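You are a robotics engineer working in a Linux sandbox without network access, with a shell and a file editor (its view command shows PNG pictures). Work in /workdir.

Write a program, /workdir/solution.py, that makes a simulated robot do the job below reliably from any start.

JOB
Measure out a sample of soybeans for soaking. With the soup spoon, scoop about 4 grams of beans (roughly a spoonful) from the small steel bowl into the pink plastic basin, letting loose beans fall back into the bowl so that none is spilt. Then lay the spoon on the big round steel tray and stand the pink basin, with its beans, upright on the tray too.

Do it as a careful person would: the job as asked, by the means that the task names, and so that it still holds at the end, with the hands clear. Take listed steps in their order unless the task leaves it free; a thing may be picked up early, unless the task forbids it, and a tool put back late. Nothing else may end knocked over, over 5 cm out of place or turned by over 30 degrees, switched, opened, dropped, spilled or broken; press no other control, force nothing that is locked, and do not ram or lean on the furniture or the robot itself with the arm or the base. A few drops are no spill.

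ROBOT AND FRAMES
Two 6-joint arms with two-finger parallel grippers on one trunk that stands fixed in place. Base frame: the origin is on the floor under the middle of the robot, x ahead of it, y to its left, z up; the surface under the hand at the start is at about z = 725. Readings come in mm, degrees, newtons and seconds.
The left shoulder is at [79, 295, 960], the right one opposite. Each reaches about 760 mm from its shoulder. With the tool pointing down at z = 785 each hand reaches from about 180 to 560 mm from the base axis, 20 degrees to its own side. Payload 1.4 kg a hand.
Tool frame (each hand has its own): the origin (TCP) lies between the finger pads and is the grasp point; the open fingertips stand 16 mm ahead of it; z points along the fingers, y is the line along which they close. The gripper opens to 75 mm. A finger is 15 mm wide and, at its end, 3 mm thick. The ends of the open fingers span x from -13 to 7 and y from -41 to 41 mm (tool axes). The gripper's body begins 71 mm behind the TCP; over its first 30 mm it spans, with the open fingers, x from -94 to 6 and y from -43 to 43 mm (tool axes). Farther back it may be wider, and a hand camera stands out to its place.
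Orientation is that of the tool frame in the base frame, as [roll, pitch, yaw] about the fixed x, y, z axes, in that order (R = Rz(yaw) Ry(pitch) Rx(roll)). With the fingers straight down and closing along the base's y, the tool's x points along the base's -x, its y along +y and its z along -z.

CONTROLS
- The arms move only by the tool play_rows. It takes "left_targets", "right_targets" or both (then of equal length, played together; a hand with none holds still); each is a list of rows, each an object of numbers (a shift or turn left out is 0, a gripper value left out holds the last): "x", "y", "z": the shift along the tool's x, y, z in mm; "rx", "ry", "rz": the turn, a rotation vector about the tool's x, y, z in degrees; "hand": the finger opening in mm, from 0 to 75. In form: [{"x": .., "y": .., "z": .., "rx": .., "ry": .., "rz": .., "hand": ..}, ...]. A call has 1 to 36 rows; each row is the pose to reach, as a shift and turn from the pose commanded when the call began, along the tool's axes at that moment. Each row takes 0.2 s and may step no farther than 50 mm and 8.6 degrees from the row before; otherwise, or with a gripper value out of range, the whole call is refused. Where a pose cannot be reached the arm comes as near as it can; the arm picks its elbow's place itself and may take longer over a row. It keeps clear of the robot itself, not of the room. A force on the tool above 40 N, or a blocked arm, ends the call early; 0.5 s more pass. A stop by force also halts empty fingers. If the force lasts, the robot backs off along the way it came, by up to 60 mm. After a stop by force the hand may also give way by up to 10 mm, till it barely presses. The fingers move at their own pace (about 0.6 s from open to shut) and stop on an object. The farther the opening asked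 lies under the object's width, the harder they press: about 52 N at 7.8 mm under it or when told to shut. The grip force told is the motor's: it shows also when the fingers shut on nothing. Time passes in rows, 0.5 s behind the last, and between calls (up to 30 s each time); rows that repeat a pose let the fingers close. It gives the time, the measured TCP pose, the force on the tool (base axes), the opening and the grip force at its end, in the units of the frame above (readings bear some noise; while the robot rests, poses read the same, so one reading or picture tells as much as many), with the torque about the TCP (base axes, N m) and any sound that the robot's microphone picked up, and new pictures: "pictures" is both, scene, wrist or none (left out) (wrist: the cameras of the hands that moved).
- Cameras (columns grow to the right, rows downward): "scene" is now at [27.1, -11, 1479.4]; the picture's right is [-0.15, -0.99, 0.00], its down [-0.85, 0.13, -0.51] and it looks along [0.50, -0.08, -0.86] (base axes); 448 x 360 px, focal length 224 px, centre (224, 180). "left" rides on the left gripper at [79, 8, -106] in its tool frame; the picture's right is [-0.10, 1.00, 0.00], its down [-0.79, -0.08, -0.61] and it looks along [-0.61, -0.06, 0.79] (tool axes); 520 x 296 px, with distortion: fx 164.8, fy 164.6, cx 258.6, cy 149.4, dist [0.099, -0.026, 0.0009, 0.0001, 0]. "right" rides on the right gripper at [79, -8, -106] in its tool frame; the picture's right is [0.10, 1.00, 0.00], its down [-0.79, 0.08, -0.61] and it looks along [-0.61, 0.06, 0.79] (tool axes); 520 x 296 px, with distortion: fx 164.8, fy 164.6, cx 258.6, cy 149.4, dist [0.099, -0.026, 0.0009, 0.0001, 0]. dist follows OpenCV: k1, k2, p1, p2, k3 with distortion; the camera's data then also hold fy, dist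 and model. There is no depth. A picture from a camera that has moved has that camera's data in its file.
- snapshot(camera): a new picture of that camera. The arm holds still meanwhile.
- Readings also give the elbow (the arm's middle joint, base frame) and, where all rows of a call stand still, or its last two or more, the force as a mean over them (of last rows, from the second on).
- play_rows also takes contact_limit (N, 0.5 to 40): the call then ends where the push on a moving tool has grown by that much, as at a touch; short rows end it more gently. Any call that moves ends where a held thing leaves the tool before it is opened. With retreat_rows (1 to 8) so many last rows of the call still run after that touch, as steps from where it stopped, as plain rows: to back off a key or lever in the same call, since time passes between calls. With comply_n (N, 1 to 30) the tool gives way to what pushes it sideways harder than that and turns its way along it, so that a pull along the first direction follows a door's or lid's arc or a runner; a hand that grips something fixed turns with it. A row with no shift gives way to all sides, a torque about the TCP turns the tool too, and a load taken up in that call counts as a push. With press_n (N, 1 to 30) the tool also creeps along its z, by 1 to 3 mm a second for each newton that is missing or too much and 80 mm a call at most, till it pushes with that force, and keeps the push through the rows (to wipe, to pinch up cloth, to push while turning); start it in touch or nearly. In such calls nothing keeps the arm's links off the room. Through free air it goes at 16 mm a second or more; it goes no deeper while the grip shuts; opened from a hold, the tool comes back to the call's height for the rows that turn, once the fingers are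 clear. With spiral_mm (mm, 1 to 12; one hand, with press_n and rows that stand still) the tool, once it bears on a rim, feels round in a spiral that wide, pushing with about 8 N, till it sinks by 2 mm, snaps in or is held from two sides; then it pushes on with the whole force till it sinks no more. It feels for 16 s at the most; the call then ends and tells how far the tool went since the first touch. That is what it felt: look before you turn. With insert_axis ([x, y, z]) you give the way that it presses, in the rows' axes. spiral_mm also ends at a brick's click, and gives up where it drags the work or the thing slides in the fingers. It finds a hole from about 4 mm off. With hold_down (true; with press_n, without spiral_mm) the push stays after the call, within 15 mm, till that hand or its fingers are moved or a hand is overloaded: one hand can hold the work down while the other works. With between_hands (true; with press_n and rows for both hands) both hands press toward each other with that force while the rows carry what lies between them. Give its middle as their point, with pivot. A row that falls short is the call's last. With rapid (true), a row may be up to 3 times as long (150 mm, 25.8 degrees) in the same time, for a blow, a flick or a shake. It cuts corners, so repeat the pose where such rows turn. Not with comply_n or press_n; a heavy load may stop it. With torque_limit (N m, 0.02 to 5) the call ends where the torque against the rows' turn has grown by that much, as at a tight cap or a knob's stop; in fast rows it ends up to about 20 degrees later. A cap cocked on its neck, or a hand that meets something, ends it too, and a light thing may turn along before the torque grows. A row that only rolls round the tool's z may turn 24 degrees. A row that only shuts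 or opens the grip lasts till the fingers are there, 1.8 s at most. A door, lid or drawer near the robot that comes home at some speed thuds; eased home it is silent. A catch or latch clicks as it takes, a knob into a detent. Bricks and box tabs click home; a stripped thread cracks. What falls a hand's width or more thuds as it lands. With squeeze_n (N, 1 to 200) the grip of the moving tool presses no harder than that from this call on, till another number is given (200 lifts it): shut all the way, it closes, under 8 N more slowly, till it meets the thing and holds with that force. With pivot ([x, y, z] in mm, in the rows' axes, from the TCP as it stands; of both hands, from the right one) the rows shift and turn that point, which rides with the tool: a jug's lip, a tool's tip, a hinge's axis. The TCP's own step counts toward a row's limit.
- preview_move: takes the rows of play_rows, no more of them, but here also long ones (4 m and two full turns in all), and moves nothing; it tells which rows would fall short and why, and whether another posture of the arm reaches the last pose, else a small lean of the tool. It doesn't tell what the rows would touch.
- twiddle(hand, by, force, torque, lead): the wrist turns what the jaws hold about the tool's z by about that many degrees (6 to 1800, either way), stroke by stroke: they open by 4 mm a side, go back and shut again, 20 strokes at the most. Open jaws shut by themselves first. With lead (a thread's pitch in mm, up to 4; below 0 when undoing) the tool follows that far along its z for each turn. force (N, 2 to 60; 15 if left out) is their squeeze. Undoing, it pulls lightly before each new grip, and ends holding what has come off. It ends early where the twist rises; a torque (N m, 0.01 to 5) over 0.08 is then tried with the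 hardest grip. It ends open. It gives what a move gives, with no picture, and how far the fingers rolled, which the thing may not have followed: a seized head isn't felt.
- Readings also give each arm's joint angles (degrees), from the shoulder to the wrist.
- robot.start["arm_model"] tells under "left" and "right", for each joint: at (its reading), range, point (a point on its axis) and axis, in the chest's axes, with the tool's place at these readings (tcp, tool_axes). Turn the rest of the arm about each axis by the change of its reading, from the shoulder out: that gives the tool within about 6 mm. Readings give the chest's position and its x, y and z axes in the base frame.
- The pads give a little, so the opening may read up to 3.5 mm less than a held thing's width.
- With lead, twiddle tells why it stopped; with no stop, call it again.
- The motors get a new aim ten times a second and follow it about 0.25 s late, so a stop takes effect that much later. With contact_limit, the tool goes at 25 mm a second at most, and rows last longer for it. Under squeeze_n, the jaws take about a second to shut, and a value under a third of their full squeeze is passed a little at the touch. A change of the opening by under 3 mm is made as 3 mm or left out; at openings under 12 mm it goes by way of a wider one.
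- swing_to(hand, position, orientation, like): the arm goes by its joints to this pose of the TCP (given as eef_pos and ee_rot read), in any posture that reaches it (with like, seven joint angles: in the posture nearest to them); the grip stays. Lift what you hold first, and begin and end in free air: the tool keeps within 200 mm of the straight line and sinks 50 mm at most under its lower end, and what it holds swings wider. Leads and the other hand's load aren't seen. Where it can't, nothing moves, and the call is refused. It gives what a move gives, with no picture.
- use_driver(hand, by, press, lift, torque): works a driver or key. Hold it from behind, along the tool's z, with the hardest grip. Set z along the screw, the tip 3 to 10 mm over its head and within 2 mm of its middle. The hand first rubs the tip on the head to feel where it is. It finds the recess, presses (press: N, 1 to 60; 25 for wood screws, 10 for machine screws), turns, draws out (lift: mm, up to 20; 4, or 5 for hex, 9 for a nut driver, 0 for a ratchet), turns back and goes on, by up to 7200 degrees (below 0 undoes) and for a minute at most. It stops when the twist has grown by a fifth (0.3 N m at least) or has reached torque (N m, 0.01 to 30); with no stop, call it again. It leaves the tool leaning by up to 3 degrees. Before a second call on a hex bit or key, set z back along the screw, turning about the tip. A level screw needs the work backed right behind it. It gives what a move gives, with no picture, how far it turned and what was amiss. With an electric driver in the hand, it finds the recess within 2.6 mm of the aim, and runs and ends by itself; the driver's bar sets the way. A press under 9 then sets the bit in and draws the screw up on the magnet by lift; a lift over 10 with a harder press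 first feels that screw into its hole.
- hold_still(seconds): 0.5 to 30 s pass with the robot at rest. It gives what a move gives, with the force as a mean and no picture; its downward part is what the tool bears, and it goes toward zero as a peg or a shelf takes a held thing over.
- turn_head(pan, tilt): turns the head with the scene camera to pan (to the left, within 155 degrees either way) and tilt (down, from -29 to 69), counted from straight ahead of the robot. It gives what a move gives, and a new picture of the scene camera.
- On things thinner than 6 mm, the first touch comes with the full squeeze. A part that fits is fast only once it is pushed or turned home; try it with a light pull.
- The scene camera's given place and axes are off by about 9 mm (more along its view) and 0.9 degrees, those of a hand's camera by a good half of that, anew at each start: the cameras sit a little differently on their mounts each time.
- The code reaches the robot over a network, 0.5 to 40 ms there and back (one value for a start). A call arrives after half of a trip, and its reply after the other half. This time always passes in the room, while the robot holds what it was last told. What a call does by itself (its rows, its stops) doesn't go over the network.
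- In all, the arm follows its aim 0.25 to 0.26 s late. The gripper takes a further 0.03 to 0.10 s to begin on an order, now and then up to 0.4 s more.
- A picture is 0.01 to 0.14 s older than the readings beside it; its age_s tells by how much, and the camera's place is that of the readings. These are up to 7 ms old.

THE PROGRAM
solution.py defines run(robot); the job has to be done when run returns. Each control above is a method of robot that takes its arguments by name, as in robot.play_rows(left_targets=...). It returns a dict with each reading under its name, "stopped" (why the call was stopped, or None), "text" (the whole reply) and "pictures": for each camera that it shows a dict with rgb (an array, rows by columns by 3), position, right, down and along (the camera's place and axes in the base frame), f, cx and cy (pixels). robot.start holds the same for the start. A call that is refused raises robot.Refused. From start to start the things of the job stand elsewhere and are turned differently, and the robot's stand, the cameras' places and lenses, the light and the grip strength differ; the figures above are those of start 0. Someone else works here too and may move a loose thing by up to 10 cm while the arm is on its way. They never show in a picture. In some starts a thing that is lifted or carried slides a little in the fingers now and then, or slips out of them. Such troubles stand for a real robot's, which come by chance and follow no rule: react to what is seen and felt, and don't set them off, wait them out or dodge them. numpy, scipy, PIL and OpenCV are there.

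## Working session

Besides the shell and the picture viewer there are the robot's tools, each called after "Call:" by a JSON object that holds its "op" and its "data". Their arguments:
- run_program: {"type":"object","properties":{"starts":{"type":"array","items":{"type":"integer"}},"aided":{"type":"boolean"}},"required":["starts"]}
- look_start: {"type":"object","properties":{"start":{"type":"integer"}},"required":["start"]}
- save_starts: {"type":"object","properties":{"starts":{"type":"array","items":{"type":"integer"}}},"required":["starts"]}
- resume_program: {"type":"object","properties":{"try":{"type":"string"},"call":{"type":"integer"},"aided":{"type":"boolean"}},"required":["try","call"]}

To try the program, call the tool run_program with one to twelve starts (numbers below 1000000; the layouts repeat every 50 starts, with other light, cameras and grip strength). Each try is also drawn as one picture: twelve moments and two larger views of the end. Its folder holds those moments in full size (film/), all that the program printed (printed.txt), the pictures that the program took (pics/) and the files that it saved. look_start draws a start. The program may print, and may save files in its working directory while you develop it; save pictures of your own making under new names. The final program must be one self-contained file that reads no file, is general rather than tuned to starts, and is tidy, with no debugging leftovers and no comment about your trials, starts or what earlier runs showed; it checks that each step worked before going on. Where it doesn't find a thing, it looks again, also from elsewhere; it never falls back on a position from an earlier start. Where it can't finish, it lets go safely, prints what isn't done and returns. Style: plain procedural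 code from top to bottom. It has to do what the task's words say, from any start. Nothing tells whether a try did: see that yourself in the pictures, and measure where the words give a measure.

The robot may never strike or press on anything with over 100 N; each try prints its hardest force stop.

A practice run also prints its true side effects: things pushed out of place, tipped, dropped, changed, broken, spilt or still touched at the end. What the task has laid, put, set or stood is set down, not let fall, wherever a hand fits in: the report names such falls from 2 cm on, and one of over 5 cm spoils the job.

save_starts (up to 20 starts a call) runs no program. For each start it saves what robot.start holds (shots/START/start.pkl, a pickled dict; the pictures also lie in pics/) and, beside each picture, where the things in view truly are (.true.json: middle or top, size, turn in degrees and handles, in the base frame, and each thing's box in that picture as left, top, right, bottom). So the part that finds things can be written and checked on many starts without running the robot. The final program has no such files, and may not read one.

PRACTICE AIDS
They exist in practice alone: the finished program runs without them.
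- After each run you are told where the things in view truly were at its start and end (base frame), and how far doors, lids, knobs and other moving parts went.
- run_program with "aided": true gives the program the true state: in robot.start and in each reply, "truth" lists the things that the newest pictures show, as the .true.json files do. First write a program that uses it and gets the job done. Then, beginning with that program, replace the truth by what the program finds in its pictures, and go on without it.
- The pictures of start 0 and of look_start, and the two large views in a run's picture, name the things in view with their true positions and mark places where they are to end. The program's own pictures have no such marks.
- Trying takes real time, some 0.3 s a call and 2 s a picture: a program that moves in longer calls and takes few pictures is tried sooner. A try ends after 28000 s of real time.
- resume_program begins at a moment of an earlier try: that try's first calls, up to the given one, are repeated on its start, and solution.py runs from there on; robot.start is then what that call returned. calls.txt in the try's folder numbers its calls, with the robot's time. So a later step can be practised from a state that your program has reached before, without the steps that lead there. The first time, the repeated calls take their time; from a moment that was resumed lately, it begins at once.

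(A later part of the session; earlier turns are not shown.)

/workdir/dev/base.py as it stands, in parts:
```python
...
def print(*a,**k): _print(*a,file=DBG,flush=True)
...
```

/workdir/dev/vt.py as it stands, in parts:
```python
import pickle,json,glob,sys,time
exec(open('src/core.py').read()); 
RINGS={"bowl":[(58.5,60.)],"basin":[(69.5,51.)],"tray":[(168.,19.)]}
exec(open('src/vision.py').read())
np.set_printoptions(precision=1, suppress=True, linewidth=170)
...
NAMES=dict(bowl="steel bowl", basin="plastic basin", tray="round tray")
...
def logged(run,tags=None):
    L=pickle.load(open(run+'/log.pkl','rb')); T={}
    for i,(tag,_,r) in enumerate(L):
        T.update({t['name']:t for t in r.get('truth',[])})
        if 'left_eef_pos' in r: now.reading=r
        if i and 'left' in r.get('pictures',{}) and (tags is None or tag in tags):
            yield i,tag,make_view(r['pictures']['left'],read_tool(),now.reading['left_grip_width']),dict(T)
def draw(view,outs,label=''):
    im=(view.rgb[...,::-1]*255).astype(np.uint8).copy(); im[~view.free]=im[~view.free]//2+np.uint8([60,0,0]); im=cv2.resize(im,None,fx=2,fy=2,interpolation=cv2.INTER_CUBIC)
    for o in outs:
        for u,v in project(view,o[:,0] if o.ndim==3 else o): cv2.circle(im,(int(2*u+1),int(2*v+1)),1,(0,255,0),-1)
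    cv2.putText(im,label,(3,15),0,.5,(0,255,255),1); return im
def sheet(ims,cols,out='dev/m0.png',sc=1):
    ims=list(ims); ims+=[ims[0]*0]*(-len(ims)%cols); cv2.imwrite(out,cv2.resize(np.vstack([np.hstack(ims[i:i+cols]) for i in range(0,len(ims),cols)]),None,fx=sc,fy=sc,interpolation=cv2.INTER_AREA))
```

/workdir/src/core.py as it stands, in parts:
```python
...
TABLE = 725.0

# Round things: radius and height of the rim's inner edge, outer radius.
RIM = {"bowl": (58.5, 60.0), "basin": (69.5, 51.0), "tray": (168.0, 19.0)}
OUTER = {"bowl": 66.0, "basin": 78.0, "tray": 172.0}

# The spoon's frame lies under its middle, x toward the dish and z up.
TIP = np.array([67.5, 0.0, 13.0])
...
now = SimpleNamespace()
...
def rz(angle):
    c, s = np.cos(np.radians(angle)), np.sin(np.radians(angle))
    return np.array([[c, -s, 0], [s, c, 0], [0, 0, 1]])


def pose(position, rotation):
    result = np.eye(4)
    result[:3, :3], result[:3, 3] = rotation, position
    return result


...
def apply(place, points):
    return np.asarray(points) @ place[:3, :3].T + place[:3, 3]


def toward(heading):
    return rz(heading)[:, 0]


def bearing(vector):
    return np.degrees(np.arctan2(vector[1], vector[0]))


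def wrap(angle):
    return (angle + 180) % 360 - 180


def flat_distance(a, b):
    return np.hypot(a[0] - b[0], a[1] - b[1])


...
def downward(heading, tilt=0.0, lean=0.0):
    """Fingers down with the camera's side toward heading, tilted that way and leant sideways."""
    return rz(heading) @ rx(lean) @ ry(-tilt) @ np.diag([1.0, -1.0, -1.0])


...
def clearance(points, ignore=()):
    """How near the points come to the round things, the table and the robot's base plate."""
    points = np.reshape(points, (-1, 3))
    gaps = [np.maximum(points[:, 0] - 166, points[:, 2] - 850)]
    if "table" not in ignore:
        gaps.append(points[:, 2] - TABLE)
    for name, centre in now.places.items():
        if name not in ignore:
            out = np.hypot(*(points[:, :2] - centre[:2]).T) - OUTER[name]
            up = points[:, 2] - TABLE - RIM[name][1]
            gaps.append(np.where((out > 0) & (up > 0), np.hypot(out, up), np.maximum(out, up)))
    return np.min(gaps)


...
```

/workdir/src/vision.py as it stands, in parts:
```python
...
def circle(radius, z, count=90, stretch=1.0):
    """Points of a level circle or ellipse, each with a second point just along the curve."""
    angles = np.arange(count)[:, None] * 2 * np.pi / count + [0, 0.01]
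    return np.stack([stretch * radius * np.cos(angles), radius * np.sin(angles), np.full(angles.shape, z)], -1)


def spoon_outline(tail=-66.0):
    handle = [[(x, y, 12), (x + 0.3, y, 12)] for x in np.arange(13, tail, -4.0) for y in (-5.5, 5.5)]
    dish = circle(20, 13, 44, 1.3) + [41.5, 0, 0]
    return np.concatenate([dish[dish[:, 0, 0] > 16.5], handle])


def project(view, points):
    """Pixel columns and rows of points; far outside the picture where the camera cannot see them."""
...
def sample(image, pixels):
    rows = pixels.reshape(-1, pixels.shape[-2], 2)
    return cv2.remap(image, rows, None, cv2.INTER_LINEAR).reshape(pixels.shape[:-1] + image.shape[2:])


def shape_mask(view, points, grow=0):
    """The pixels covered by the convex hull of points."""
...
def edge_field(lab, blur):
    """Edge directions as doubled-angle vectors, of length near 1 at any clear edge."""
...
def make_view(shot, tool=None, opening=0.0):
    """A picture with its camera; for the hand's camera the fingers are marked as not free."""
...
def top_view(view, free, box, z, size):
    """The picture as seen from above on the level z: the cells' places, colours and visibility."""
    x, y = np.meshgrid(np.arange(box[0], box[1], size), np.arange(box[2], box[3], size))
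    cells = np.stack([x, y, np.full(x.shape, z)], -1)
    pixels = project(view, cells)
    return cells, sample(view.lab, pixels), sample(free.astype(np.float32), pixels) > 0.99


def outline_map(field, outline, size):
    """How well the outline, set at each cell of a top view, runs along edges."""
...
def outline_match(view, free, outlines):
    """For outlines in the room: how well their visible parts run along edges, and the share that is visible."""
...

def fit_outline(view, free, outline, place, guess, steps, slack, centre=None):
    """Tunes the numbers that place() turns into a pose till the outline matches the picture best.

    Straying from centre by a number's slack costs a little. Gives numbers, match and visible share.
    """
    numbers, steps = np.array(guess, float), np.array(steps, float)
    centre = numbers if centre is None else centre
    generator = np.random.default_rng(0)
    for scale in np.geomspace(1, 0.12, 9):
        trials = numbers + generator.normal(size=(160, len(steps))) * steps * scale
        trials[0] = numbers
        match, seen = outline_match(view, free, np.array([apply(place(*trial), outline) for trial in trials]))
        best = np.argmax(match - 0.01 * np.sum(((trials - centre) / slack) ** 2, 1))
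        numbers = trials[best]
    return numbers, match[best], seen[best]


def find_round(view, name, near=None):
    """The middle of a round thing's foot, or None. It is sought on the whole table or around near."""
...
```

View /workdir/dev/m0.png

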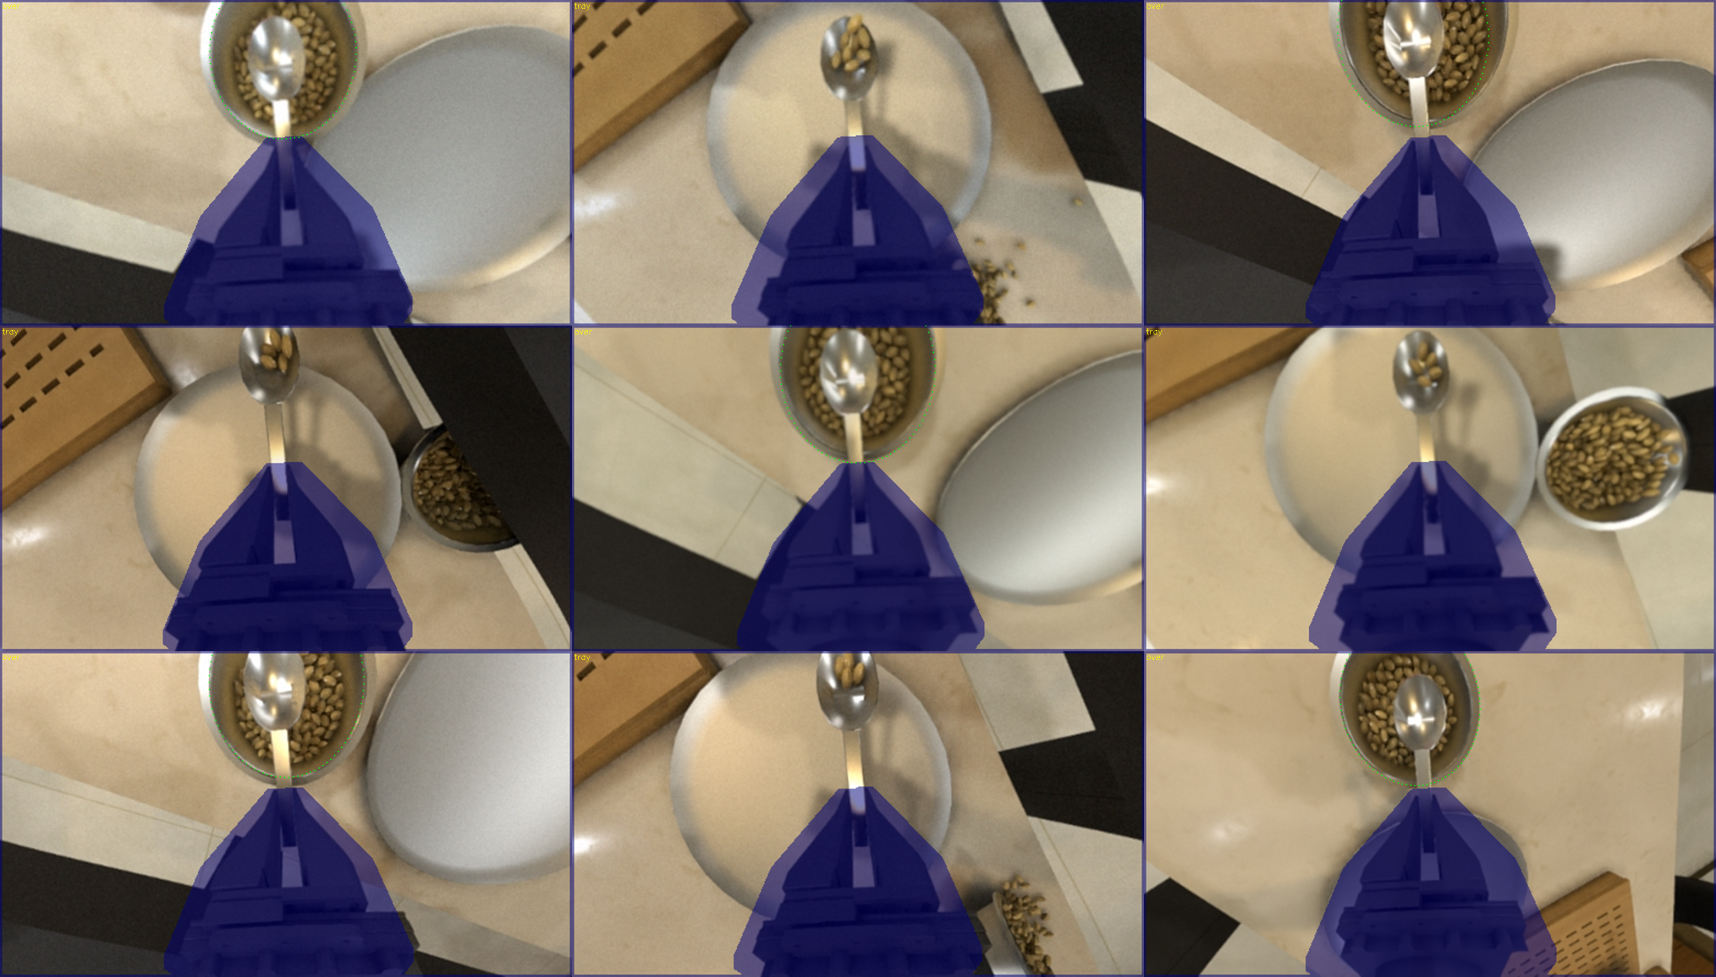

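```bash
cd /workdir && cat > dev/v4.py <<'EOF'
exec(open('dev/vt.py').read())
ims=[]
for run,tg in [('runs/017_start14','over'),('runs/017_start36','over'),('runs/017_start26','over'),('runs/017_start44','over'),('runs/017_start27','over'),('runs/017_start40','over'),('runs/015_start9','over'),('runs/015_start19','pile'),('runs/015_start24','pile')]:
    i,tag,v,T=next(logged(run,[tg])); k=dict(over='bowl',pile='basin')[tag]; tr=np.array(T[NAMES[k]]['centre'])
    c=find_round(v,k,tr); 
    cells,lab,seen=top_view(v,v.free,(c[0]-90,c[0]+90,c[1]-90,c[1]+90),c[2]+RIM[k][1],0.4)
    im=(cv2.cvtColor(lab,cv2.COLOR_Lab2BGR)*255).astype(np.uint8)
    for r in (50,60,70,80):
        for a in range(0,360,30): cv2.circle(im,(int(225+r/.4*np.cos(np.radians(a))),int(225+r/.4*np.sin(np.radians(a)))),1,(0,255,0),-1)
    ims.append(im[:450,:450])
sheet(ims,3,'dev/m0.png',1)
EOF
python3 dev/v4.py
```

```text
(no output)
```

View /workdir/dev/m0.png

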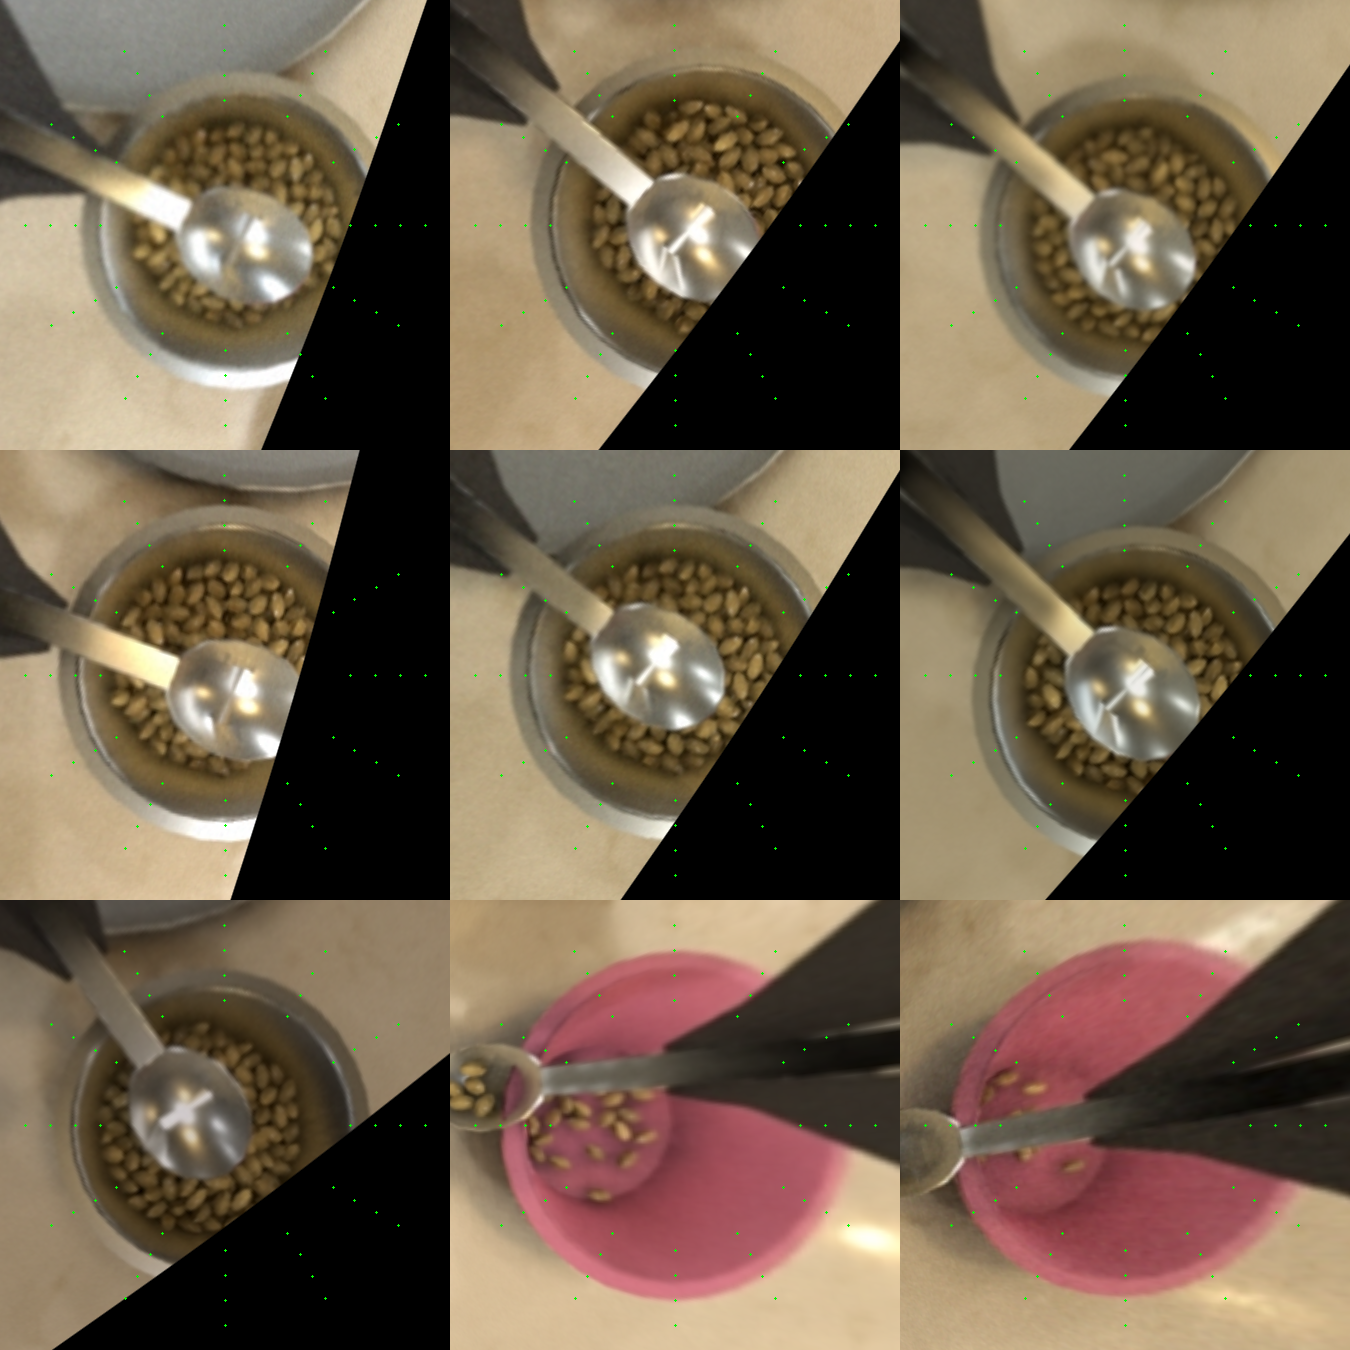

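```bash
cd /workdir && cat > dev/v5.py <<'EOF'
exec(open('dev/vt.py').read())
prof={k:[] for k in NAMES}
for run in sorted(glob.glob('runs/020_*')):
    L=pickle.load(open(run+'/log.pkl','rb')); T={}
    for _,_,r in L: T.update({t['name']:t for t in r.get('truth',[])})
    v=make_view([r for _,_,r in L[1:] if 'scene' in r.get('pictures',{})][0]['pictures']['scene']); out=[]
    for k in NAMES:
        c=find_round(v,k); R,H=RIM[k]
        rs=np.arange(R-15,R+16,1.); a0=bearing(c-v.position)
        P=np.array([[c+[0,0,H]+r*toward(a0+a) for r in rs] for a in (80,90,100,-80,-90,-100)])
        lab=sample(v.lab,project(v,P)); g=np.linalg.norm(np.gradient(lab,axis=1),axis=2)
        ch={'basin':1,'bowl':0,'tray':2}[k]
        g=np.abs(np.gradient(lab[...,ch],axis=1)); out.append((k,rs[g[:3].mean(0).argmax()],rs[g[3:].mean(0).argmax()]))
    print(out)
EOF
python3 dev/v5.py; grep -l "78\b" dev/a*.py dev/t*.py | head
```

```text
[('bowl', np.float64(66.5), np.float64(69.5)), ('basin', np.float64(79.5), np.float64(76.5)), ('tray', np.float64(171.0), np.float64(170.0))]
[('bowl', np.float64(67.5), np.float64(66.5)), ('basin', np.float64(74.5), np.float64(78.5)), ('tray', np.float64(173.0), np.float64(170.0))]
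[('bowl', np.float64(67.5), np.float64(68.5)), ('basin', np.float64(77.5), np.float64(78.5)), ('tray', np.float64(172.0), np.float64(168.0))]
[('bowl', np.float64(66.5), np.float64(63.5)), ('basin', np.float64(73.5), np.float64(74.5)), ('tray', np.float64(164.0), np.float64(164.0))]
[('bowl', np.float64(58.5), np.float64(67.5)), ('basin', np.float64(77.5), np.float64(77.5)), ('tray', np.float64(168.0), np.float64(171.0))]
[('bowl', np.float64(66.5), np.float64(66.5)), ('basin', np.float64(75.5), np.float64(77.5)), ('tray', np.float64(168.0), np.float64(168.0))]
[('bowl', np.float64(57.5), np.float64(67.5)), ('basin', np.float64(74.5), np.float64(77.5)), ('tray', np.float64(164.0), np.float64(170.0))]
[('bowl', np.float64(71.5), np.float64(63.5)), ('basin', np.float64(77.5), np.float64(76.5)), ('tray', np.float64(171.0), np.float64(170.0))]
[('bowl', np.float64(60.5), np.float64(56.5)), ('basin', np.float64(75.5), np.float64(75.5)), ('tray', np.float64(173.0), np.float64(170.0))]
[('bowl', np.float64(65.5), np.float64(63.5)), ('basin', np.float64(75.5), np.float64(74.5)), ('tray', np.float64(168.0), np.float64(166.0))]
[('bowl', np.float64(64.5), np.float64(63.5)), ('basin', np.float64(73.5), np.float64(73.5)), ('tray', np.float64(172.0), np.float64(157.0))]
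[('bowl', np.float64(67.5), np.float64(63.5)), ('basin', np.float64(75.5), np.float64(74.5)), ('tray', np.float64(163.0), np.float64(169.0))]
dev/a11.py
dev/t10.py
dev/t8.py
```

```bash
cd /workdir && python3 - <<'EOF'
import re
s=open('src/core.py').read()
s=s.replace('''# Round things: radius and height of the rim's inner edge, outer radius.
RIM = {"bowl": (58.5, 60.0), "basin": (69.5, 51.0), "tray": (168.0, 19.0)}
OUTER = {"bowl": 66.0, "basin": 78.0, "tray": 172.0}
''','''# The round things: the rim's height and the radii of its clear edges, the outer one first.
HEIGHT = {"bowl": 60.0, "basin": 51.0, "tray": 19.0}
RADII = {"bowl": (66.0, 58.5), "basin": (76.5,), "tray": (170.0,)}
''')
s=s.replace("- OUTER[name]","- RADII[name][0]").replace("- RIM[name][1]","- HEIGHT[name]")
open('src/core.py','w').write(s)
v=open('src/vision.py').read()
v=v[:v.index('def fit_outline')]
v+='''def fit_outline(view, free, outline, start, spread, slack):
    """Shifts and turns an outline from the pose start till it matches the picture best.

    Spread and slack hold three shifts and three turns in the outline's own axes: how far to search, and how far
    to stray at a small cost. Gives the pose, the match and the share of the outline that is visible.
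    """
    generator = np.random.default_rng(0)
    best = np.zeros((12, 6))
    for scale in np.geomspace(1, 0.04, 10):
        trials = np.concatenate([best, np.repeat(best, 30, 0) + generator.normal(size=(360, 6)) * spread * scale])
        turns = start[:3, :3] @ Rotation.from_rotvec(trials[:, 3:], degrees=True).as_matrix()
        shifts = apply(start, trials[:, :3])
        points = outline.reshape(-1, 3) @ turns.transpose(0, 2, 1) + shifts[:, None]
        match, seen = outline_match(view, free, points.reshape(len(trials), -1, 2, 3))
        order = np.argsort(0.01 * np.sum((trials / slack) ** 2, 1) - match)
        best = trials[order[:12]]
    return pose(shifts[order[0]], turns[order[0]]), match[order[0]], seen[order[0]]


def search_box(near, reach):
    return (120, 820, -480, 540) if near is None else (near[0] - reach, near[0] + reach, near[1] - reach, near[1] + reach)


def find_round(view, free, name, near=None):
    """The middle of a round thing's foot, or None. It is sought on the whole table or around near."""
    radius, size = RADII[name][0], 2.5
    cells, lab, seen = top_view(view, free, search_box(near, radius + 110), TABLE + HEIGHT[name], size)
    if seen.sum() < 200:
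        return None
    table = np.median(view.lab[view.free & (view.lab[..., 0] > 35)], 0)
    light, red, yellow = np.moveaxis(lab, -1, 0)
    colour = {"basin": (red > 18) & (yellow < red),
              "bowl": (yellow > 0.3 * light + 3) & (yellow > 1.5 * red) & (light < 0.85 * table[0]),
              "tray": light > 22}[name]
    inside = np.hypot(*np.ogrid[-1:1:1j * int(1.3 * radius / size), -1:1:1j * int(1.3 * radius / size)]) < 1
    shares = [cv2.filter2D(np.float32(part), -1, inside / inside.sum()) for part in (colour & seen, seen)]
    outline = np.concatenate([circle(ring, HEIGHT[name], 72) for ring in RADII[name]])
    field = cv2.GaussianBlur(edge_field(lab, 1.0) * seen[..., None], (0, 0), 1.2)
    score = outline_map(field, outline, size) * np.minimum(2 * shares[0] / (shares[1] + 0.1), 1)
    guess = pose(cells.reshape(-1, 3)[np.argmax(score)] - [0, 0, HEIGHT[name]], np.eye(3))
    place, match, share = fit_outline(view, free, outline, guess, [6, 6, 0 if view.tool is None else 7, 0, 0, 0],
                                      [100, 100, 8, 1, 1, 1])
    now.debug = (score.max(), match, share)
    return place[:3, 3] if score.max() > 0.06 and match > 0.35 and share > 0.3 else None


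def find_spoon(view, near=None):
    """The pose of the spoon where it lies, or None. It is sought on the whole table or around near."""
    free, size = view.free.copy(), 2.0
    for name in ("bowl", "basin"):
        if name in now.places:
            body = np.concatenate([circle(RADII[name][0] + 4, HEIGHT[name]), circle(RADII[name][0] - 22, 0)])
            free &= ~shape_mask(view, body + now.places[name])
    cells, lab, seen = top_view(view, free, search_box(near, 190), TABLE + 12, size)
    if seen.sum() < 200:
        return None
    field = edge_field(lab, 0.8) * seen[..., None]
    busy = cv2.GaussianBlur(np.hypot(field[..., 0], field[..., 1]), (0, 0), 2)
    field = cv2.GaussianBlur(field, (0, 0), 1.0)
    outline = spoon_outline()
    guesses = []
    for heading in range(0, 360, 8):
        turned = outline @ rz(heading).T
        dish, handle = (outline_map(field, turned[part], size) for part in (outline[:, 0, 0] > 15, outline[:, 0, 0] < 15))
        score = np.maximum(dish, 0) * (np.maximum(handle, 0) + 0.1)
        guesses.append((score.max(), heading, cells.reshape(-1, 3)[np.argmax(score)] - [0, 0, 12]))
    depth = 0 if view.tool is None else 4
    fits = [fit_outline(view, free, outline, pose(at, rz(heading)), [4, 3, depth, 0, 0, 4], [100, 100, 6, 1, 1, 100])
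            for _, heading, at in sorted(guesses, key=lambda guess: -guess[0])[:3]]
    place, match, share = max(fits, key=lambda fit: fit[1])
    now.debug = (max(g[0] for g in guesses), match, share)
    return place if match > 0.4 and share > 0.5 else None
'''
open('src/vision.py','w').write(v)
t=open('dev/vt.py').read().replace('''RINGS={"bowl":[(58.5,60.)],"basin":[(69.5,51.)],"tray":[(168.,19.)]}\n''','')
t+='''
def places(T): now.places={k:np.array([*T[n]['centre'][:2],725.]) for k,n in NAMES.items()}
def scene(run):
    L=pickle.load(open(run+'/log.pkl','rb')); T={}
    for _,_,r in L: T.update({t['name']:t for t in r.get('truth',[])})
    return make_view([r for _,_,r in L[1:] if 'scene' in r.get('pictures',{})][0]['pictures']['scene']),T
def f2(x): return ' '.join(f'{a:.2f}' for a in x)
def serr(P,T):
    s=T['soup spoon']; h=s['yaw']-90
    return '--' if P is None else str(np.r_[rz(-h)@(P[:3,3]-[*s['centre'][:2],s['centre'][2]-6]),wrap(bearing(P[:3,0])-h)])
'''
open('dev/vt.py','w').write(t)
EOF
cat > dev/v3.py <<'EOF'
exec(open('dev/vt.py').read())
t0=time.time()
for run in sorted(glob.glob('runs/020_*')):
    v,T=scene(run); out=[]; now.places={}
    for k,n in NAMES.items():
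        c=find_round(v,v.free,k); out.append(f"{k} {'--' if c is None else np.round(c[:2]-T[n]['centre'][:2])} {f2(now.debug[:2])}".ljust(30)); now.places[k]=c
    P=find_spoon(v); out.append(serr(P,T)+f2(now.debug))
    i,tag,v,_=next(logged(run,['survey'])); P=find_spoon(v); out.append(serr(P,T)+f2(now.debug))
    print(run[-2:],*out)
print(time.time()-t0)
EOF
python3 dev/v3.py
```

```text
10 bowl [ 1. 15.] 0.69 0.71       basin [-2. 18.] 0.95 0.88      tray [-3. 10.] 0.83 0.82       [-10.2   9.9   0.    1.3]0.44 0.65 1.00 [  8.4 -14.8   3.9   2.5]0.41 0.64 1.00
11 bowl [17. -0.] 0.74 0.76       basin [10.  0.] 0.95 0.89      tray [ 8. -3.] 0.84 0.83       [-1.2  3.1  0.   0.1]0.49 0.68 1.00 [ 0.5  2.8 -1.3 -0.6]0.38 0.62 1.00
12 bowl [13.  3.] 0.75 0.76       basin [11.  5.] 0.95 0.89      tray [15. -5.] 0.86 0.85       [11.7 -1.7  0.   1.8]0.45 0.66 1.00 [16.9 -6.5 -1.9  0.9]0.27 0.68 0.78
15 bowl [-10.   3.] 0.72 0.75     basin [-18.  -0.] 0.94 0.88    tray [-21.   1.] 0.62 0.64     [-4.8  4.1  0.   1. ]0.30 0.62 1.00 [  0.8 -11.2   1.2  -0.3]0.41 0.67 1.00
16 bowl [14. 18.] 0.68 0.73       basin [ 3. 19.] 0.95 0.89      tray [10. 14.] 0.83 0.83       [-8.9  5.4  0.   3.3]0.47 0.68 1.00 [7.  7.7 4.7 2.3]0.47 0.69 1.00
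17 bowl [10.  3.] 0.78 0.79       basin [6. 4.] 0.93 0.88        tray [2. 2.] 0.78 0.78         [ 0.3 -1.6  0.  -0.7]0.42 0.61 1.00 [  1.2 -23.7  -0.1   1.8]0.48 0.63 1.00
t2 bowl [7. 3.] 0.71 0.76         basin [ 3. -0.] 0.91 0.87      tray [3. 1.] 0.70 0.75         [14.9  0.9  0.   0.5]0.31 0.54 1.00 [ 0.4 -8.1  4.5 -3.6]0.41 0.69 1.00
t3 bowl [22. -7.] 0.67 0.71       basin [18. -7.] 0.92 0.87      tray [ 16. -11.] 0.79 0.80     [ -5.3 -12.4   0.    0.5]0.41 0.62 1.00 [-11.1  -1.9   1.1   2. ]0.46 0.71 1.00
t5 bowl [-6.  8.] 0.69 0.68       basin [-9.  6.] 0.88 0.85      tray [-8.  8.] 0.63 0.68       [-9.1 -0.3  0.   1.4]0.44 0.65 1.00 [539.2  -1.6  -0.5  40.6]0.24 0.55 1.00
t6 bowl [-2.  8.] 0.65 0.67       basin [-9.  3.] 0.91 0.86      tray [-1.  9.] 0.54 0.57       [ 7.4 -3.8  0.   0.4]0.46 0.64 1.00 [ 6.1 -2.4 -2.3  6.3]0.53 0.68 1.00
t7 bowl [ -8. -15.] 0.69 0.72     basin [-15. -20.] 0.93 0.88    tray [-19. -15.] 0.71 0.70     [-8.  17.1  0.  -2.2]0.37 0.64 1.00 [12.6 13.9  1.6  0.1]0.47 0.66 1.00
t8 bowl [-4.  9.] 0.74 0.77       basin [-14.   7.] 0.95 0.89    tray [-4. 11.] 0.79 0.83       [ -2.8 -10.4   0.    0.7]0.51 0.70 1.00 [601.8 335.5  -1.8  73.7]0.20 0.52 1.00
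37.867772340774536
```

```bash
cd /workdir && python3 - <<'EOF'
v=open('src/vision.py').read()
v=v[:v.index('def find_spoon')]
v+='''def find_spoon(view, near=None):
    """The pose of the spoon where it lies, or None. It is sought on the whole table or around near."""
    free, size = view.free.copy(), 2.0 if view.tool is not None else 2.5
    for name in ("bowl", "basin"):
        if name in now.places:
            body = np.concatenate([circle(RADII[name][0] + 4, HEIGHT[name]), circle(RADII[name][0] - 22, 0)])
            free &= ~shape_mask(view, body + now.places[name])
    cells, lab, seen = top_view(view, free, search_box(near, 190), TABLE + 12, size)
    if seen.sum() < 200:
        return None
    field = cv2.GaussianBlur(edge_field(lab, 0.8) * seen[..., None], (0, 0), 1.0)
    outline = spoon_outline()
    guesses = []
    for heading in range(0, 360, 10):
        turned = outline @ rz(heading).T
        dish, handle = (outline_map(field, turned[part], size) for part in (outline[:, 0, 0] > 15, outline[:, 0, 0] < 15))
        score = np.maximum(dish, 0) * (np.maximum(handle, 0) + 0.1)
        guesses.append((score.max(), heading, cells.reshape(-1, 3)[np.argmax(score)] - [0, 0, 12]))
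    depth = 0 if view.tool is None else 4
    found = []
    for _, heading, at in sorted(guesses, key=lambda guess: -guess[0])[:3]:
        place, match, share = fit_outline(view, free, outline, pose(at, rz(heading)), [4, 3, depth, 0, 0, 4],
                                          [100, 100, 6, 1, 1, 100])
        pixels = project(view, apply(place, circle(32, 0, 60, 1.2)[8:-8, 0] * [-1, 1, 1] + [41.5, 0, 6]))
        around = sample(view.lab, pixels)[sample(np.float32(free), pixels) > 0.99]
        dish = view.lab[shape_mask(view, apply(place, circle(17, 13, 20, 1.3) + [41.5, 0, 0])) & free]
        if len(around) > 15 and len(dish) > 15:
            ground = np.median(around, 0)
            clutter = np.percentile(np.linalg.norm(around - ground, axis=1), 80) / ground[0]
            found.append((match, share, clutter, dish[:, 0].std() / ground[0], np.median(dish[:, 2]) , ground[2], ground[0], place))
    if not found: now.debug=(0,); return None
    best = max(found, key=lambda fit: fit[0])
    now.debug = best[:-1]
    return best[-1]
'''
open('src/vision.py','w').write(v)
EOF
cat > dev/v6.py <<'EOF'
exec(open('dev/vt.py').read())
t0=time.time(); g=np.random.default_rng(0); pos=[];neg=[]
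def case(v,T,name,near=True):
    places(T); c=np.array(T['soup spoon']['centre']); P=find_spoon(v,c+g.uniform(-60,60,3) if near else None)
    ok=P is not None and flat_distance(P[:3,3],c)<35 and abs(wrap(bearing(P[:3,0])-T['soup spoon']['yaw']+90))<15
    print('POS' if ok else 'BAD',name,serr(P,T),f2(now.debug))
    # negative: mask the spoon
    h=T['soup spoon']['yaw']-90; v.free&=~shape_mask(v,apply(pose([c[0],c[1],725],rz(h)),[[x,y,12] for x in(-95,95) for y in(-45,45)]))
    P=find_spoon(v,c+g.uniform(-60,60,3) if near else None); print('NEG',name,f2(now.debug))
for run in sorted(glob.glob('runs/020_*'))[::2]:
    v,T=scene(run); case(v,T,run[-2:]+'scene',False)
for run in sorted(glob.glob('runs/01[3567]_*')):
    seen=set()
    for i,tag,v,T in logged(run,['hover','near','left','dropped','laid']):
        if tag in seen: continue
        seen.add(tag); case(v,T,run[5:]+tag)
print(time.time()-t0)
EOF
python3 dev/v6.py > /tmp/o.txt; grep -v NEG /tmp/o.txt | cut -c1-130; grep NEG /tmp/o.txt | awk '$3>0.4' | cut -c1-100
```

```text
POS 10scene [-10.2  10.    0.    1.2] 0.65 1.00 0.08 0.30 9.95 19.79 80.35
POS 12scene [11.5 -1.7  0.   1.6] 0.66 1.00 0.09 0.41 6.16 16.01 66.02
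POS 16scene [-8.9  5.5  0.   3.2] 0.68 1.00 0.08 0.31 8.38 16.96 63.47
POS t2scene [15.1  0.9  0.   0.3] 0.54 1.00 0.05 0.32 4.75 10.86 72.15
POS t5scene [-9.1 -0.4  0.   1.4] 0.65 1.00 0.06 0.32 5.76 16.79 58.10
POS t7scene [-8.1 17.2  0.  -2.2] 0.64 1.00 0.06 0.35 5.47 16.21 67.30
POS 015_start14hover [ 1.3 -1.3 -0.   0.7] 0.66 1.00 0.03 0.19 6.34 20.36 72.29
POS 015_start14near [-0.7 -2.3  1.6  0.2] 0.65 1.00 0.11 0.24 5.33 18.90 72.33
POS 015_start19hover [-0.9  5.5 -3.8  0.8] 0.70 1.00 0.04 0.24 9.16 20.82 68.54
POS 015_start19near [  0.6   5.6 -11.3   0.6] 0.69 1.00 0.10 0.26 8.17 20.07 66.19
POS 015_start24hover [7.4 8.7 8.6 1.3] 0.63 1.00 0.05 0.26 8.67 22.58 69.69
POS 015_start24near [ 0.8  6.3 11.7  1.3] 0.66 0.84 0.05 0.24 9.09 23.28 75.13
POS 015_start26hover [12.3 -5.9  1.5 -1.4] 0.73 1.00 0.07 0.23 8.35 22.27 61.78
BAD 015_start26near [-20.5 -18.3  -4.5 -18.6] 0.34 0.75 0.23 0.16 24.38 22.94 65.63
POS 015_start36hover [17.8 -5.5  4.7 -1.5] 0.66 1.00 0.09 0.29 7.53 18.98 62.36
POS 015_start36near [17.2 -0.7  3.5 -0.9] 0.71 1.00 0.11 0.32 6.98 17.79 59.76
POS 015_start9hover [ 2.1 -6.1 -4.9 -1.5] 0.68 1.00 0.12 0.23 6.08 15.76 57.20
POS 015_start9near [  1.7  -4.1 -11.4  -1.5] 0.73 1.00 0.03 0.31 5.19 14.52 54.24
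POS 016_start14near [ 0.1 -2.   1.3  0.5] 0.66 1.00 0.10 0.22 6.09 20.06 78.95
POS 016_start26near [10.4 -3.8 -1.8 -1.9] 0.74 1.00 0.09 0.24 9.54 22.91 64.05
POS 016_start36near [17.9 -0.3  2.  -1. ] 0.71 1.00 0.10 0.31 7.58 18.86 65.32
POS 016_start44near [12.7 -3.7  8.6 -2.4] 0.70 1.00 0.12 0.24 8.66 23.16 65.34
POS 017_start14near [ 0.2 -2.   0.6  0.4] 0.66 1.00 0.10 0.22 6.05 19.65 78.84
POS 017_start14laid [10.4 -0.9  8.2  0.5] 0.56 1.00 0.10 0.19 15.84 16.83 69.61
POS 017_start14left [15.2 -1.3  4.   0.7] 0.51 1.00 0.18 0.16 15.89 19.59 73.36
POS 017_start26near [10.4 -3.9 -1.8 -1.9] 0.74 1.00 0.09 0.24 9.52 22.92 63.97
POS 017_start26dropped [12.3 -4.3 -0.7 -1.7] 0.68 0.69 0.06 0.23 9.12 21.70 60.36
POS 017_start26laid [13.3  2.7 -2.4 -0.6] 0.68 1.00 0.06 0.22 11.59 15.64 62.42
POS 017_start26left [13.3  1.1  1.3 -0.6] 0.61 1.00 0.06 0.18 10.72 21.18 63.75
POS 017_start27near [-3.2 -2.2  6.9 -1.9] 0.63 1.00 0.09 0.24 9.86 20.35 73.47
POS 017_start27laid [ -0.6   6.6 -12.9  -0.8] 0.64 0.92 0.04 0.24 12.48 22.03 70.25
POS 017_start27left [-7.6  6.3 -7.  -1.1] 0.60 1.00 0.11 0.22 13.62 17.98 67.37
POS 017_start36near [17.6 -0.4  2.7 -1.1] 0.71 1.00 0.11 0.31 7.60 19.30 65.98
BAD 017_start36laid [ -10.1 -124.8   -2.9 -156.7] 0.30 0.66 0.28 0.02 10.67 24.29 71.43
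POS 017_start36left [ 3.8  5.4 -1.  -1.6] 0.58 1.00 0.11 0.22 10.85 20.45 62.14
BAD 017_start40near [ -60.8  102.6    0.4 -159.8] 0.22 1.00 0.12 0.03 18.44 18.40 49.04
POS 017_start40laid [ 6.8 -2.5  5.2 -1.8] 0.74 0.82 0.46 0.22 10.92 22.26 62.84
POS 017_start40left [ 7.8 -4.7  2.9 -1.5] 0.66 1.00 0.11 0.23 10.43 17.60 59.58
POS 017_start44near [12.8 -3.7  8.6 -2.7] 0.70 1.00 0.13 0.24 8.67 23.12 65.03
POS 017_start44laid [ 8.9 -3.3  8.2 -2. ] 0.67 0.78 0.27 0.26 10.56 16.26 65.52
POS 017_start44left [13.3 -1.6  7.9 -2.7] 0.53 1.00 0.06 0.24 8.56 20.47 68.99
38.002312898635864
NEG 10scene 0.52 1.00 0.78 0.10 14.00 14.07 71.14
NEG 12scene 0.61 1.00 0.35 0.18 15.69 14.35 53.52
NEG 16scene 0.54 1.00 0.85 0.09 13.38 13.04 55.80
NEG t2scene 0.51 1.00 0.43 0.07 11.93 11.54 63.08
NEG t5scene 0.49 1.00 0.35 0.17 11.98 12.97 52.93
NEG t7scene 0.54 1.00 0.80 0.07 12.11 11.65 56.47
NEG 015_start36hover 0.41 0.89 0.79 0.04 13.14 13.03 52.41
NEG 017_start26dropped 0.43 0.88 0.39 0.10 9.77 19.07 58.97
NEG 017_start40laid 0.54 0.69 0.11 0.09 26.33 17.93 42.51
NEG 017_start40left 0.42 1.00 0.70 0.29 10.44 18.66 40.79
```

```bash
cd /workdir && python3 - <<'EOF'
v=open('src/vision.py').read()
v=v[:v.index("            found.append((match, share, clutter")]
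v+='''            if share > 0.55 and dish[:, 0].std() > 0.12 * ground[0] and match > 0.45:
                found.append((match - 0.7 * clutter, place))
    quality, place = max(found, key=lambda fit: fit[0], default=(0, None))
    now.debug = (quality,)
    return place if quality > 0.35 else None


def find_held_spoon(view, grip):
    """The tool's pose in the frame of the spoon that it holds, sought around the one expected; or None."""
    hinge = pose([grip[0, 3], 0, 12], np.eye(3))
    start = view.tool @ np.linalg.inv(grip) @ hinge
    place, match, share = fit_outline(view, view.free, spoon_outline(grip[0, 3]) - hinge[:3, 3], start,
                                      [7, 2, 2, 0, 5, 1.5], [15, 5, 3, 1, 10, 2])
    now.debug = (match, share)
    return hinge @ np.linalg.inv(place) @ view.tool if match > 0.35 and share > 0.4 else None


def without_spoon(view):
    """The pixels that neither the fingers nor the spoon in them hide."""
    outline = apply(view.tool @ np.linalg.inv(now.grip), spoon_outline()[:, 0])
    dish = spoon_outline()[:, 0, 0] > 15
    return view.free & ~shape_mask(view, outline[dish], 4) & ~shape_mask(view, outline[~dish], 5)
'''
open('src/vision.py','w').write(v)
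EOF
cat > dev/v7.py <<'EOF'
exec(open('dev/vt.py').read())
t0=time.time(); g=np.random.default_rng(0); ims=[]
G=pose([-26,0,19.5],downward(0,30))
for run in sorted(glob.glob('runs/017_*'))+['runs/015_start9','runs/015_start19','runs/015_start24']:
    n={}
    for i,tag,v,T in logged(run,['lifted','over','load','tip110','tray']):
        n[tag]=n.get(tag,0)+1
        if n[tag]>(2 if tag=='over' else 1): continue
        places(T); H=find_held_spoon(v,G); d=now.debug
        if H is None: print(run[5:],tag,'--',f2(d)); continue
        now.grip=H; P=v.tool@np.linalg.inv(H); tip=apply(np.linalg.inv(H),TIP); tip=apply(G,tip)-TIP
        out=f"{run[5:]} {tag:7} {f2(d)} tip {tip} pivot {np.degrees(Rotation.from_matrix((G@np.linalg.inv(H))[:3,:3]).as_rotvec())}"
        o=[apply(P,spoon_outline())]
        if tag in('over','load'):
            c=find_round(v,without_spoon(v),'bowl',now.places['bowl']+g.uniform(-40,40,3))
            if c is not None:
                rel=apply(P,[0,0,6.5])-c-(np.array(T['soup spoon']['centre'])-now.places['bowl']); out+=f" rel {rel} {f2(now.debug)}"; o+=[circle(r,60)+c for r in RADII['bowl']]
            else: out+=' nobowl '+f2(now.debug)
        if tag=='tray':
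            c=find_round(v,without_spoon(v),'tray',now.places['tray']+g.uniform(-40,40,3)); out+=f" tray {None if c is None else c-now.places['tray']} {f2(now.debug)}"
        print(out)
        if tag=='load': ims.append(draw(v,o,run[5:])[:340,300:740])
sheet(ims,4)
print(time.time()-t0)
EOF
python3 dev/v7.py
```

```text
017_start14 lifted  0.68 0.87 tip [ 2.6 -0.1  1.2] pivot [-0.  -1.   0.1]
017_start14 over    0.68 0.87 tip [1.2 0.9 3.2] pivot [-0.  -2.5  0.6] rel [ 2.1  2.  -4.5] 0.46 0.62 0.62
017_start14 load    0.44 0.90 tip [ 4.1  2.3 -4.2] pivot [0.  2.1 1. ] rel [ 3.4  3.5 -6.4] 0.41 0.58 0.59
017_start14 tip110  0.58 0.90 tip [ 4.8  1.1 -2.2] pivot [-0.   0.9  0.7]
017_start14 over    0.65 0.89 tip [ 4.   1.2 -1.3] pivot [-0.   0.8  0.5] rel [ 3.8  3.1 -5.5] 0.44 0.59 0.60
017_start14 tray    0.57 0.87 tip [2.2 0.  0.3] pivot [-0.  -0.5  0.3] tray [-6.  -7.6  8.1] 0.40 0.63 0.61
017_start26 lifted  0.80 0.93 tip [10.8 -1.6 -0.7] pivot [-0.   0.6 -1.3]
017_start26 over    0.76 0.97 tip [12.9 -0.3 -3. ] pivot [-0.   1.6 -0.2] rel [ 0.4  1.7 -7. ] 0.41 0.65 0.57
017_start26 load    0.55 0.89 tip [13.1  0.8  0.4] pivot [ 0.  -0.8  1.2] rel [ 1.2  2.  -6. ] 0.40 0.66 0.55
017_start26 tip110  0.67 0.97 tip [13.6 -0.9 -5.6] pivot [-0.   2.8 -0.6]
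017_start26 over    0.64 0.97 tip [13.4 -0.1 -4.5] pivot [0.  2.1 0.5] rel [ 2.2  1.2 -7. ] 0.42 0.64 0.57
017_start26 tray    0.71 0.93 tip [ 9.3 -0.5  0.3] pivot [-0.  -0.4 -0.6] tray [ 0.2 -9.  -1.3] 0.42 0.74 0.58
017_start27 lifted  0.72 0.84 tip [-3.1  3.8  5.9] pivot [-0.  -4.1 -0.6]
017_start27 over    0.68 0.84 tip [-3.1  3.1  5.3] pivot [ 0.  -3.8 -0.1] rel [-0.1 -1.1 -5.4] 0.45 0.60 0.58
017_start27 load    0.48 0.84 tip [-3.6  1.8  6.6] pivot [-0.  -5.2 -0.7] rel [ 0.2 -1.7 -5.6] 0.46 0.61 0.59
017_start27 tip110  0.66 0.84 tip [-0.6  3.3  1.4] pivot [-0.  -1.7 -0. ]
017_start27 over    0.68 0.84 tip [-1.   3.2  2. ] pivot [-0.  -1.3  0.3] rel [ 2.  -0.9 -6.8] 0.45 0.58 0.58
017_start27 tray    0.72 0.84 tip [-1.3  3.7  4.6] pivot [ 0.  -3.   0.5] tray [12.7 10.5 -4.7] 0.38 0.65 0.60
017_start36 lifted  0.75 0.81 tip [18.6  2.6  2.7] pivot [ 0.  -1.4 -1.2]
017_start36 over    0.72 0.80 tip [16.6  2.6  5.3] pivot [-0.  -3.4 -0.5] rel [  1.8   0.6 -10.2] 0.39 0.57 0.52
017_start36 load    0.62 0.77 tip [17.4  4.3  9.5] pivot [ 0.  -6.5  0.4] rel [  2.9   2.3 -10.7] 0.35 0.60 0.51
017_start36 tip110  0.65 0.82 tip [18.4  3.9  2. ] pivot [-0.  -0.6 -0.3]
017_start36 over    0.71 0.80 tip [14.6  2.7  5.4] pivot [-0.  -2.5 -0.6] rel [ 4.3 -5.5  5. ] 0.37 0.56 0.53
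017_start36 tray    0.60 0.80 tip [17.1  3.3  5.7] pivot [ 0. -3. -1.] tray [4.4 1.3 0.7] 0.43 0.71 0.60
017_start40 lifted  0.80 0.84 tip [ 8.9 -3.7  8. ] pivot [-0.  -4.6 -1. ]
017_start40 over    0.80 0.84 tip [ 9.9 -2.7  5.9] pivot [ 0.  -3.1 -0.8] rel [  2.2   2.1 -10. ] 0.42 0.72 0.55
017_start40 load    0.64 0.81 tip [10.3 -1.8  5.7] pivot [-0.  -4.1 -0. ] rel [  2.3   2.3 -11.6] 0.42 0.72 0.54
017_start40 tip110  0.70 0.84 tip [11.  -2.7  4.6] pivot [ 0.  -3.1 -0.6]
017_start40 over    0.77 0.83 tip [ 9.8 -2.5  6. ] pivot [ 0.  -2.4 -0.4] rel [ 2.   2.8 -9. ] 0.42 0.72 0.55
017_start40 tray    0.76 0.84 tip [ 8.5 -4.2  9.3] pivot [-0.  -5.6 -0.9] tray [-5.8  1.3  6.1] 0.38 0.73 0.61
017_start44 lifted  0.75 0.77 tip [15.2 -0.9  8.1] pivot [-0.  -4.  -0.1]
017_start44 over    0.69 0.80 tip [16.6  1.1  7.1] pivot [-0.  -4.2  1. ] rel [ 3.8  2.  -9.2] 0.39 0.64 0.57
017_start44 load    0.63 0.85 tip [17.9  1.2 -2.6] pivot [0.  2.9 0.8] rel [  3.6   3.7 -10.4] 0.34 0.59 0.53
017_start44 tip110  0.65 0.80 tip [17.4  0.5  6.7] pivot [-0.  -3.9  0.7]
017_start44 over    0.69 0.77 tip [14.4  0.6  8.8] pivot [ 0.  -5.   0.6] rel [ 2.1  2.4 -7.2] 0.39 0.63 0.56
017_start44 tray    0.65 0.79 tip [15.5 -0.7  7.5] pivot [ 0.  -3.9  0.2] tray [ -6.1 -12.8   8. ] 0.41 0.68 0.61
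015_start9 lifted  0.71 0.87 tip [ 2.8 -1.8 -9.7] pivot [-0.   4.2 -0.1]
015_start9 over    0.70 0.87 tip [  2.3  -2.4 -13.6] pivot [-0.   8.2  0.1] rel [3.4 4.9 5. ] 0.35 0.61 0.62
015_start19 lifted  0.75 0.90 tip [ 4.4  1.2 -7.4] pivot [ 0.   4.  -0.6]
015_start19 over    0.73 0.90 tip [  6.    0.7 -12.3] pivot [ 0.   7.3 -1. ] rel [2.3 4.3 2.9] 0.39 0.67 0.67
015_start19 load    0.82 0.90 tip [ 5.6  1.3 -9.3] pivot [ 0.   5.1 -0.1] nobowl 0.00 0.51 0.19
015_start19 over    0.69 0.90 tip [ 3.8  1.4 -9.2] pivot [ 0.   5.3 -0.1] rel [1.4 2.8 3.9] 0.37 0.65 0.64
015_start24 lifted  0.70 0.87 tip [2.7 2.2 4.4] pivot [-0.  -2.7  0.8]
015_start24 over    0.69 0.87 tip [3.4 2.9 3.3] pivot [-0.  -1.3 -0.4] rel [ 4.7  5.4 -3.4] 0.42 0.60 0.66
015_start24 load    0.80 0.87 tip [3.1 3.4 4.7] pivot [-0.  -2.7  0.3] rel [  0.    1.8 -15. ] 0.24 0.55 0.43
015_start24 over    0.64 0.87 tip [2.1 2.6 4.6] pivot [-0.  -3.8 -0.8] rel [ 4.7  4.9 -3.1] 0.41 0.56 0.65
6.0655882358551025
```

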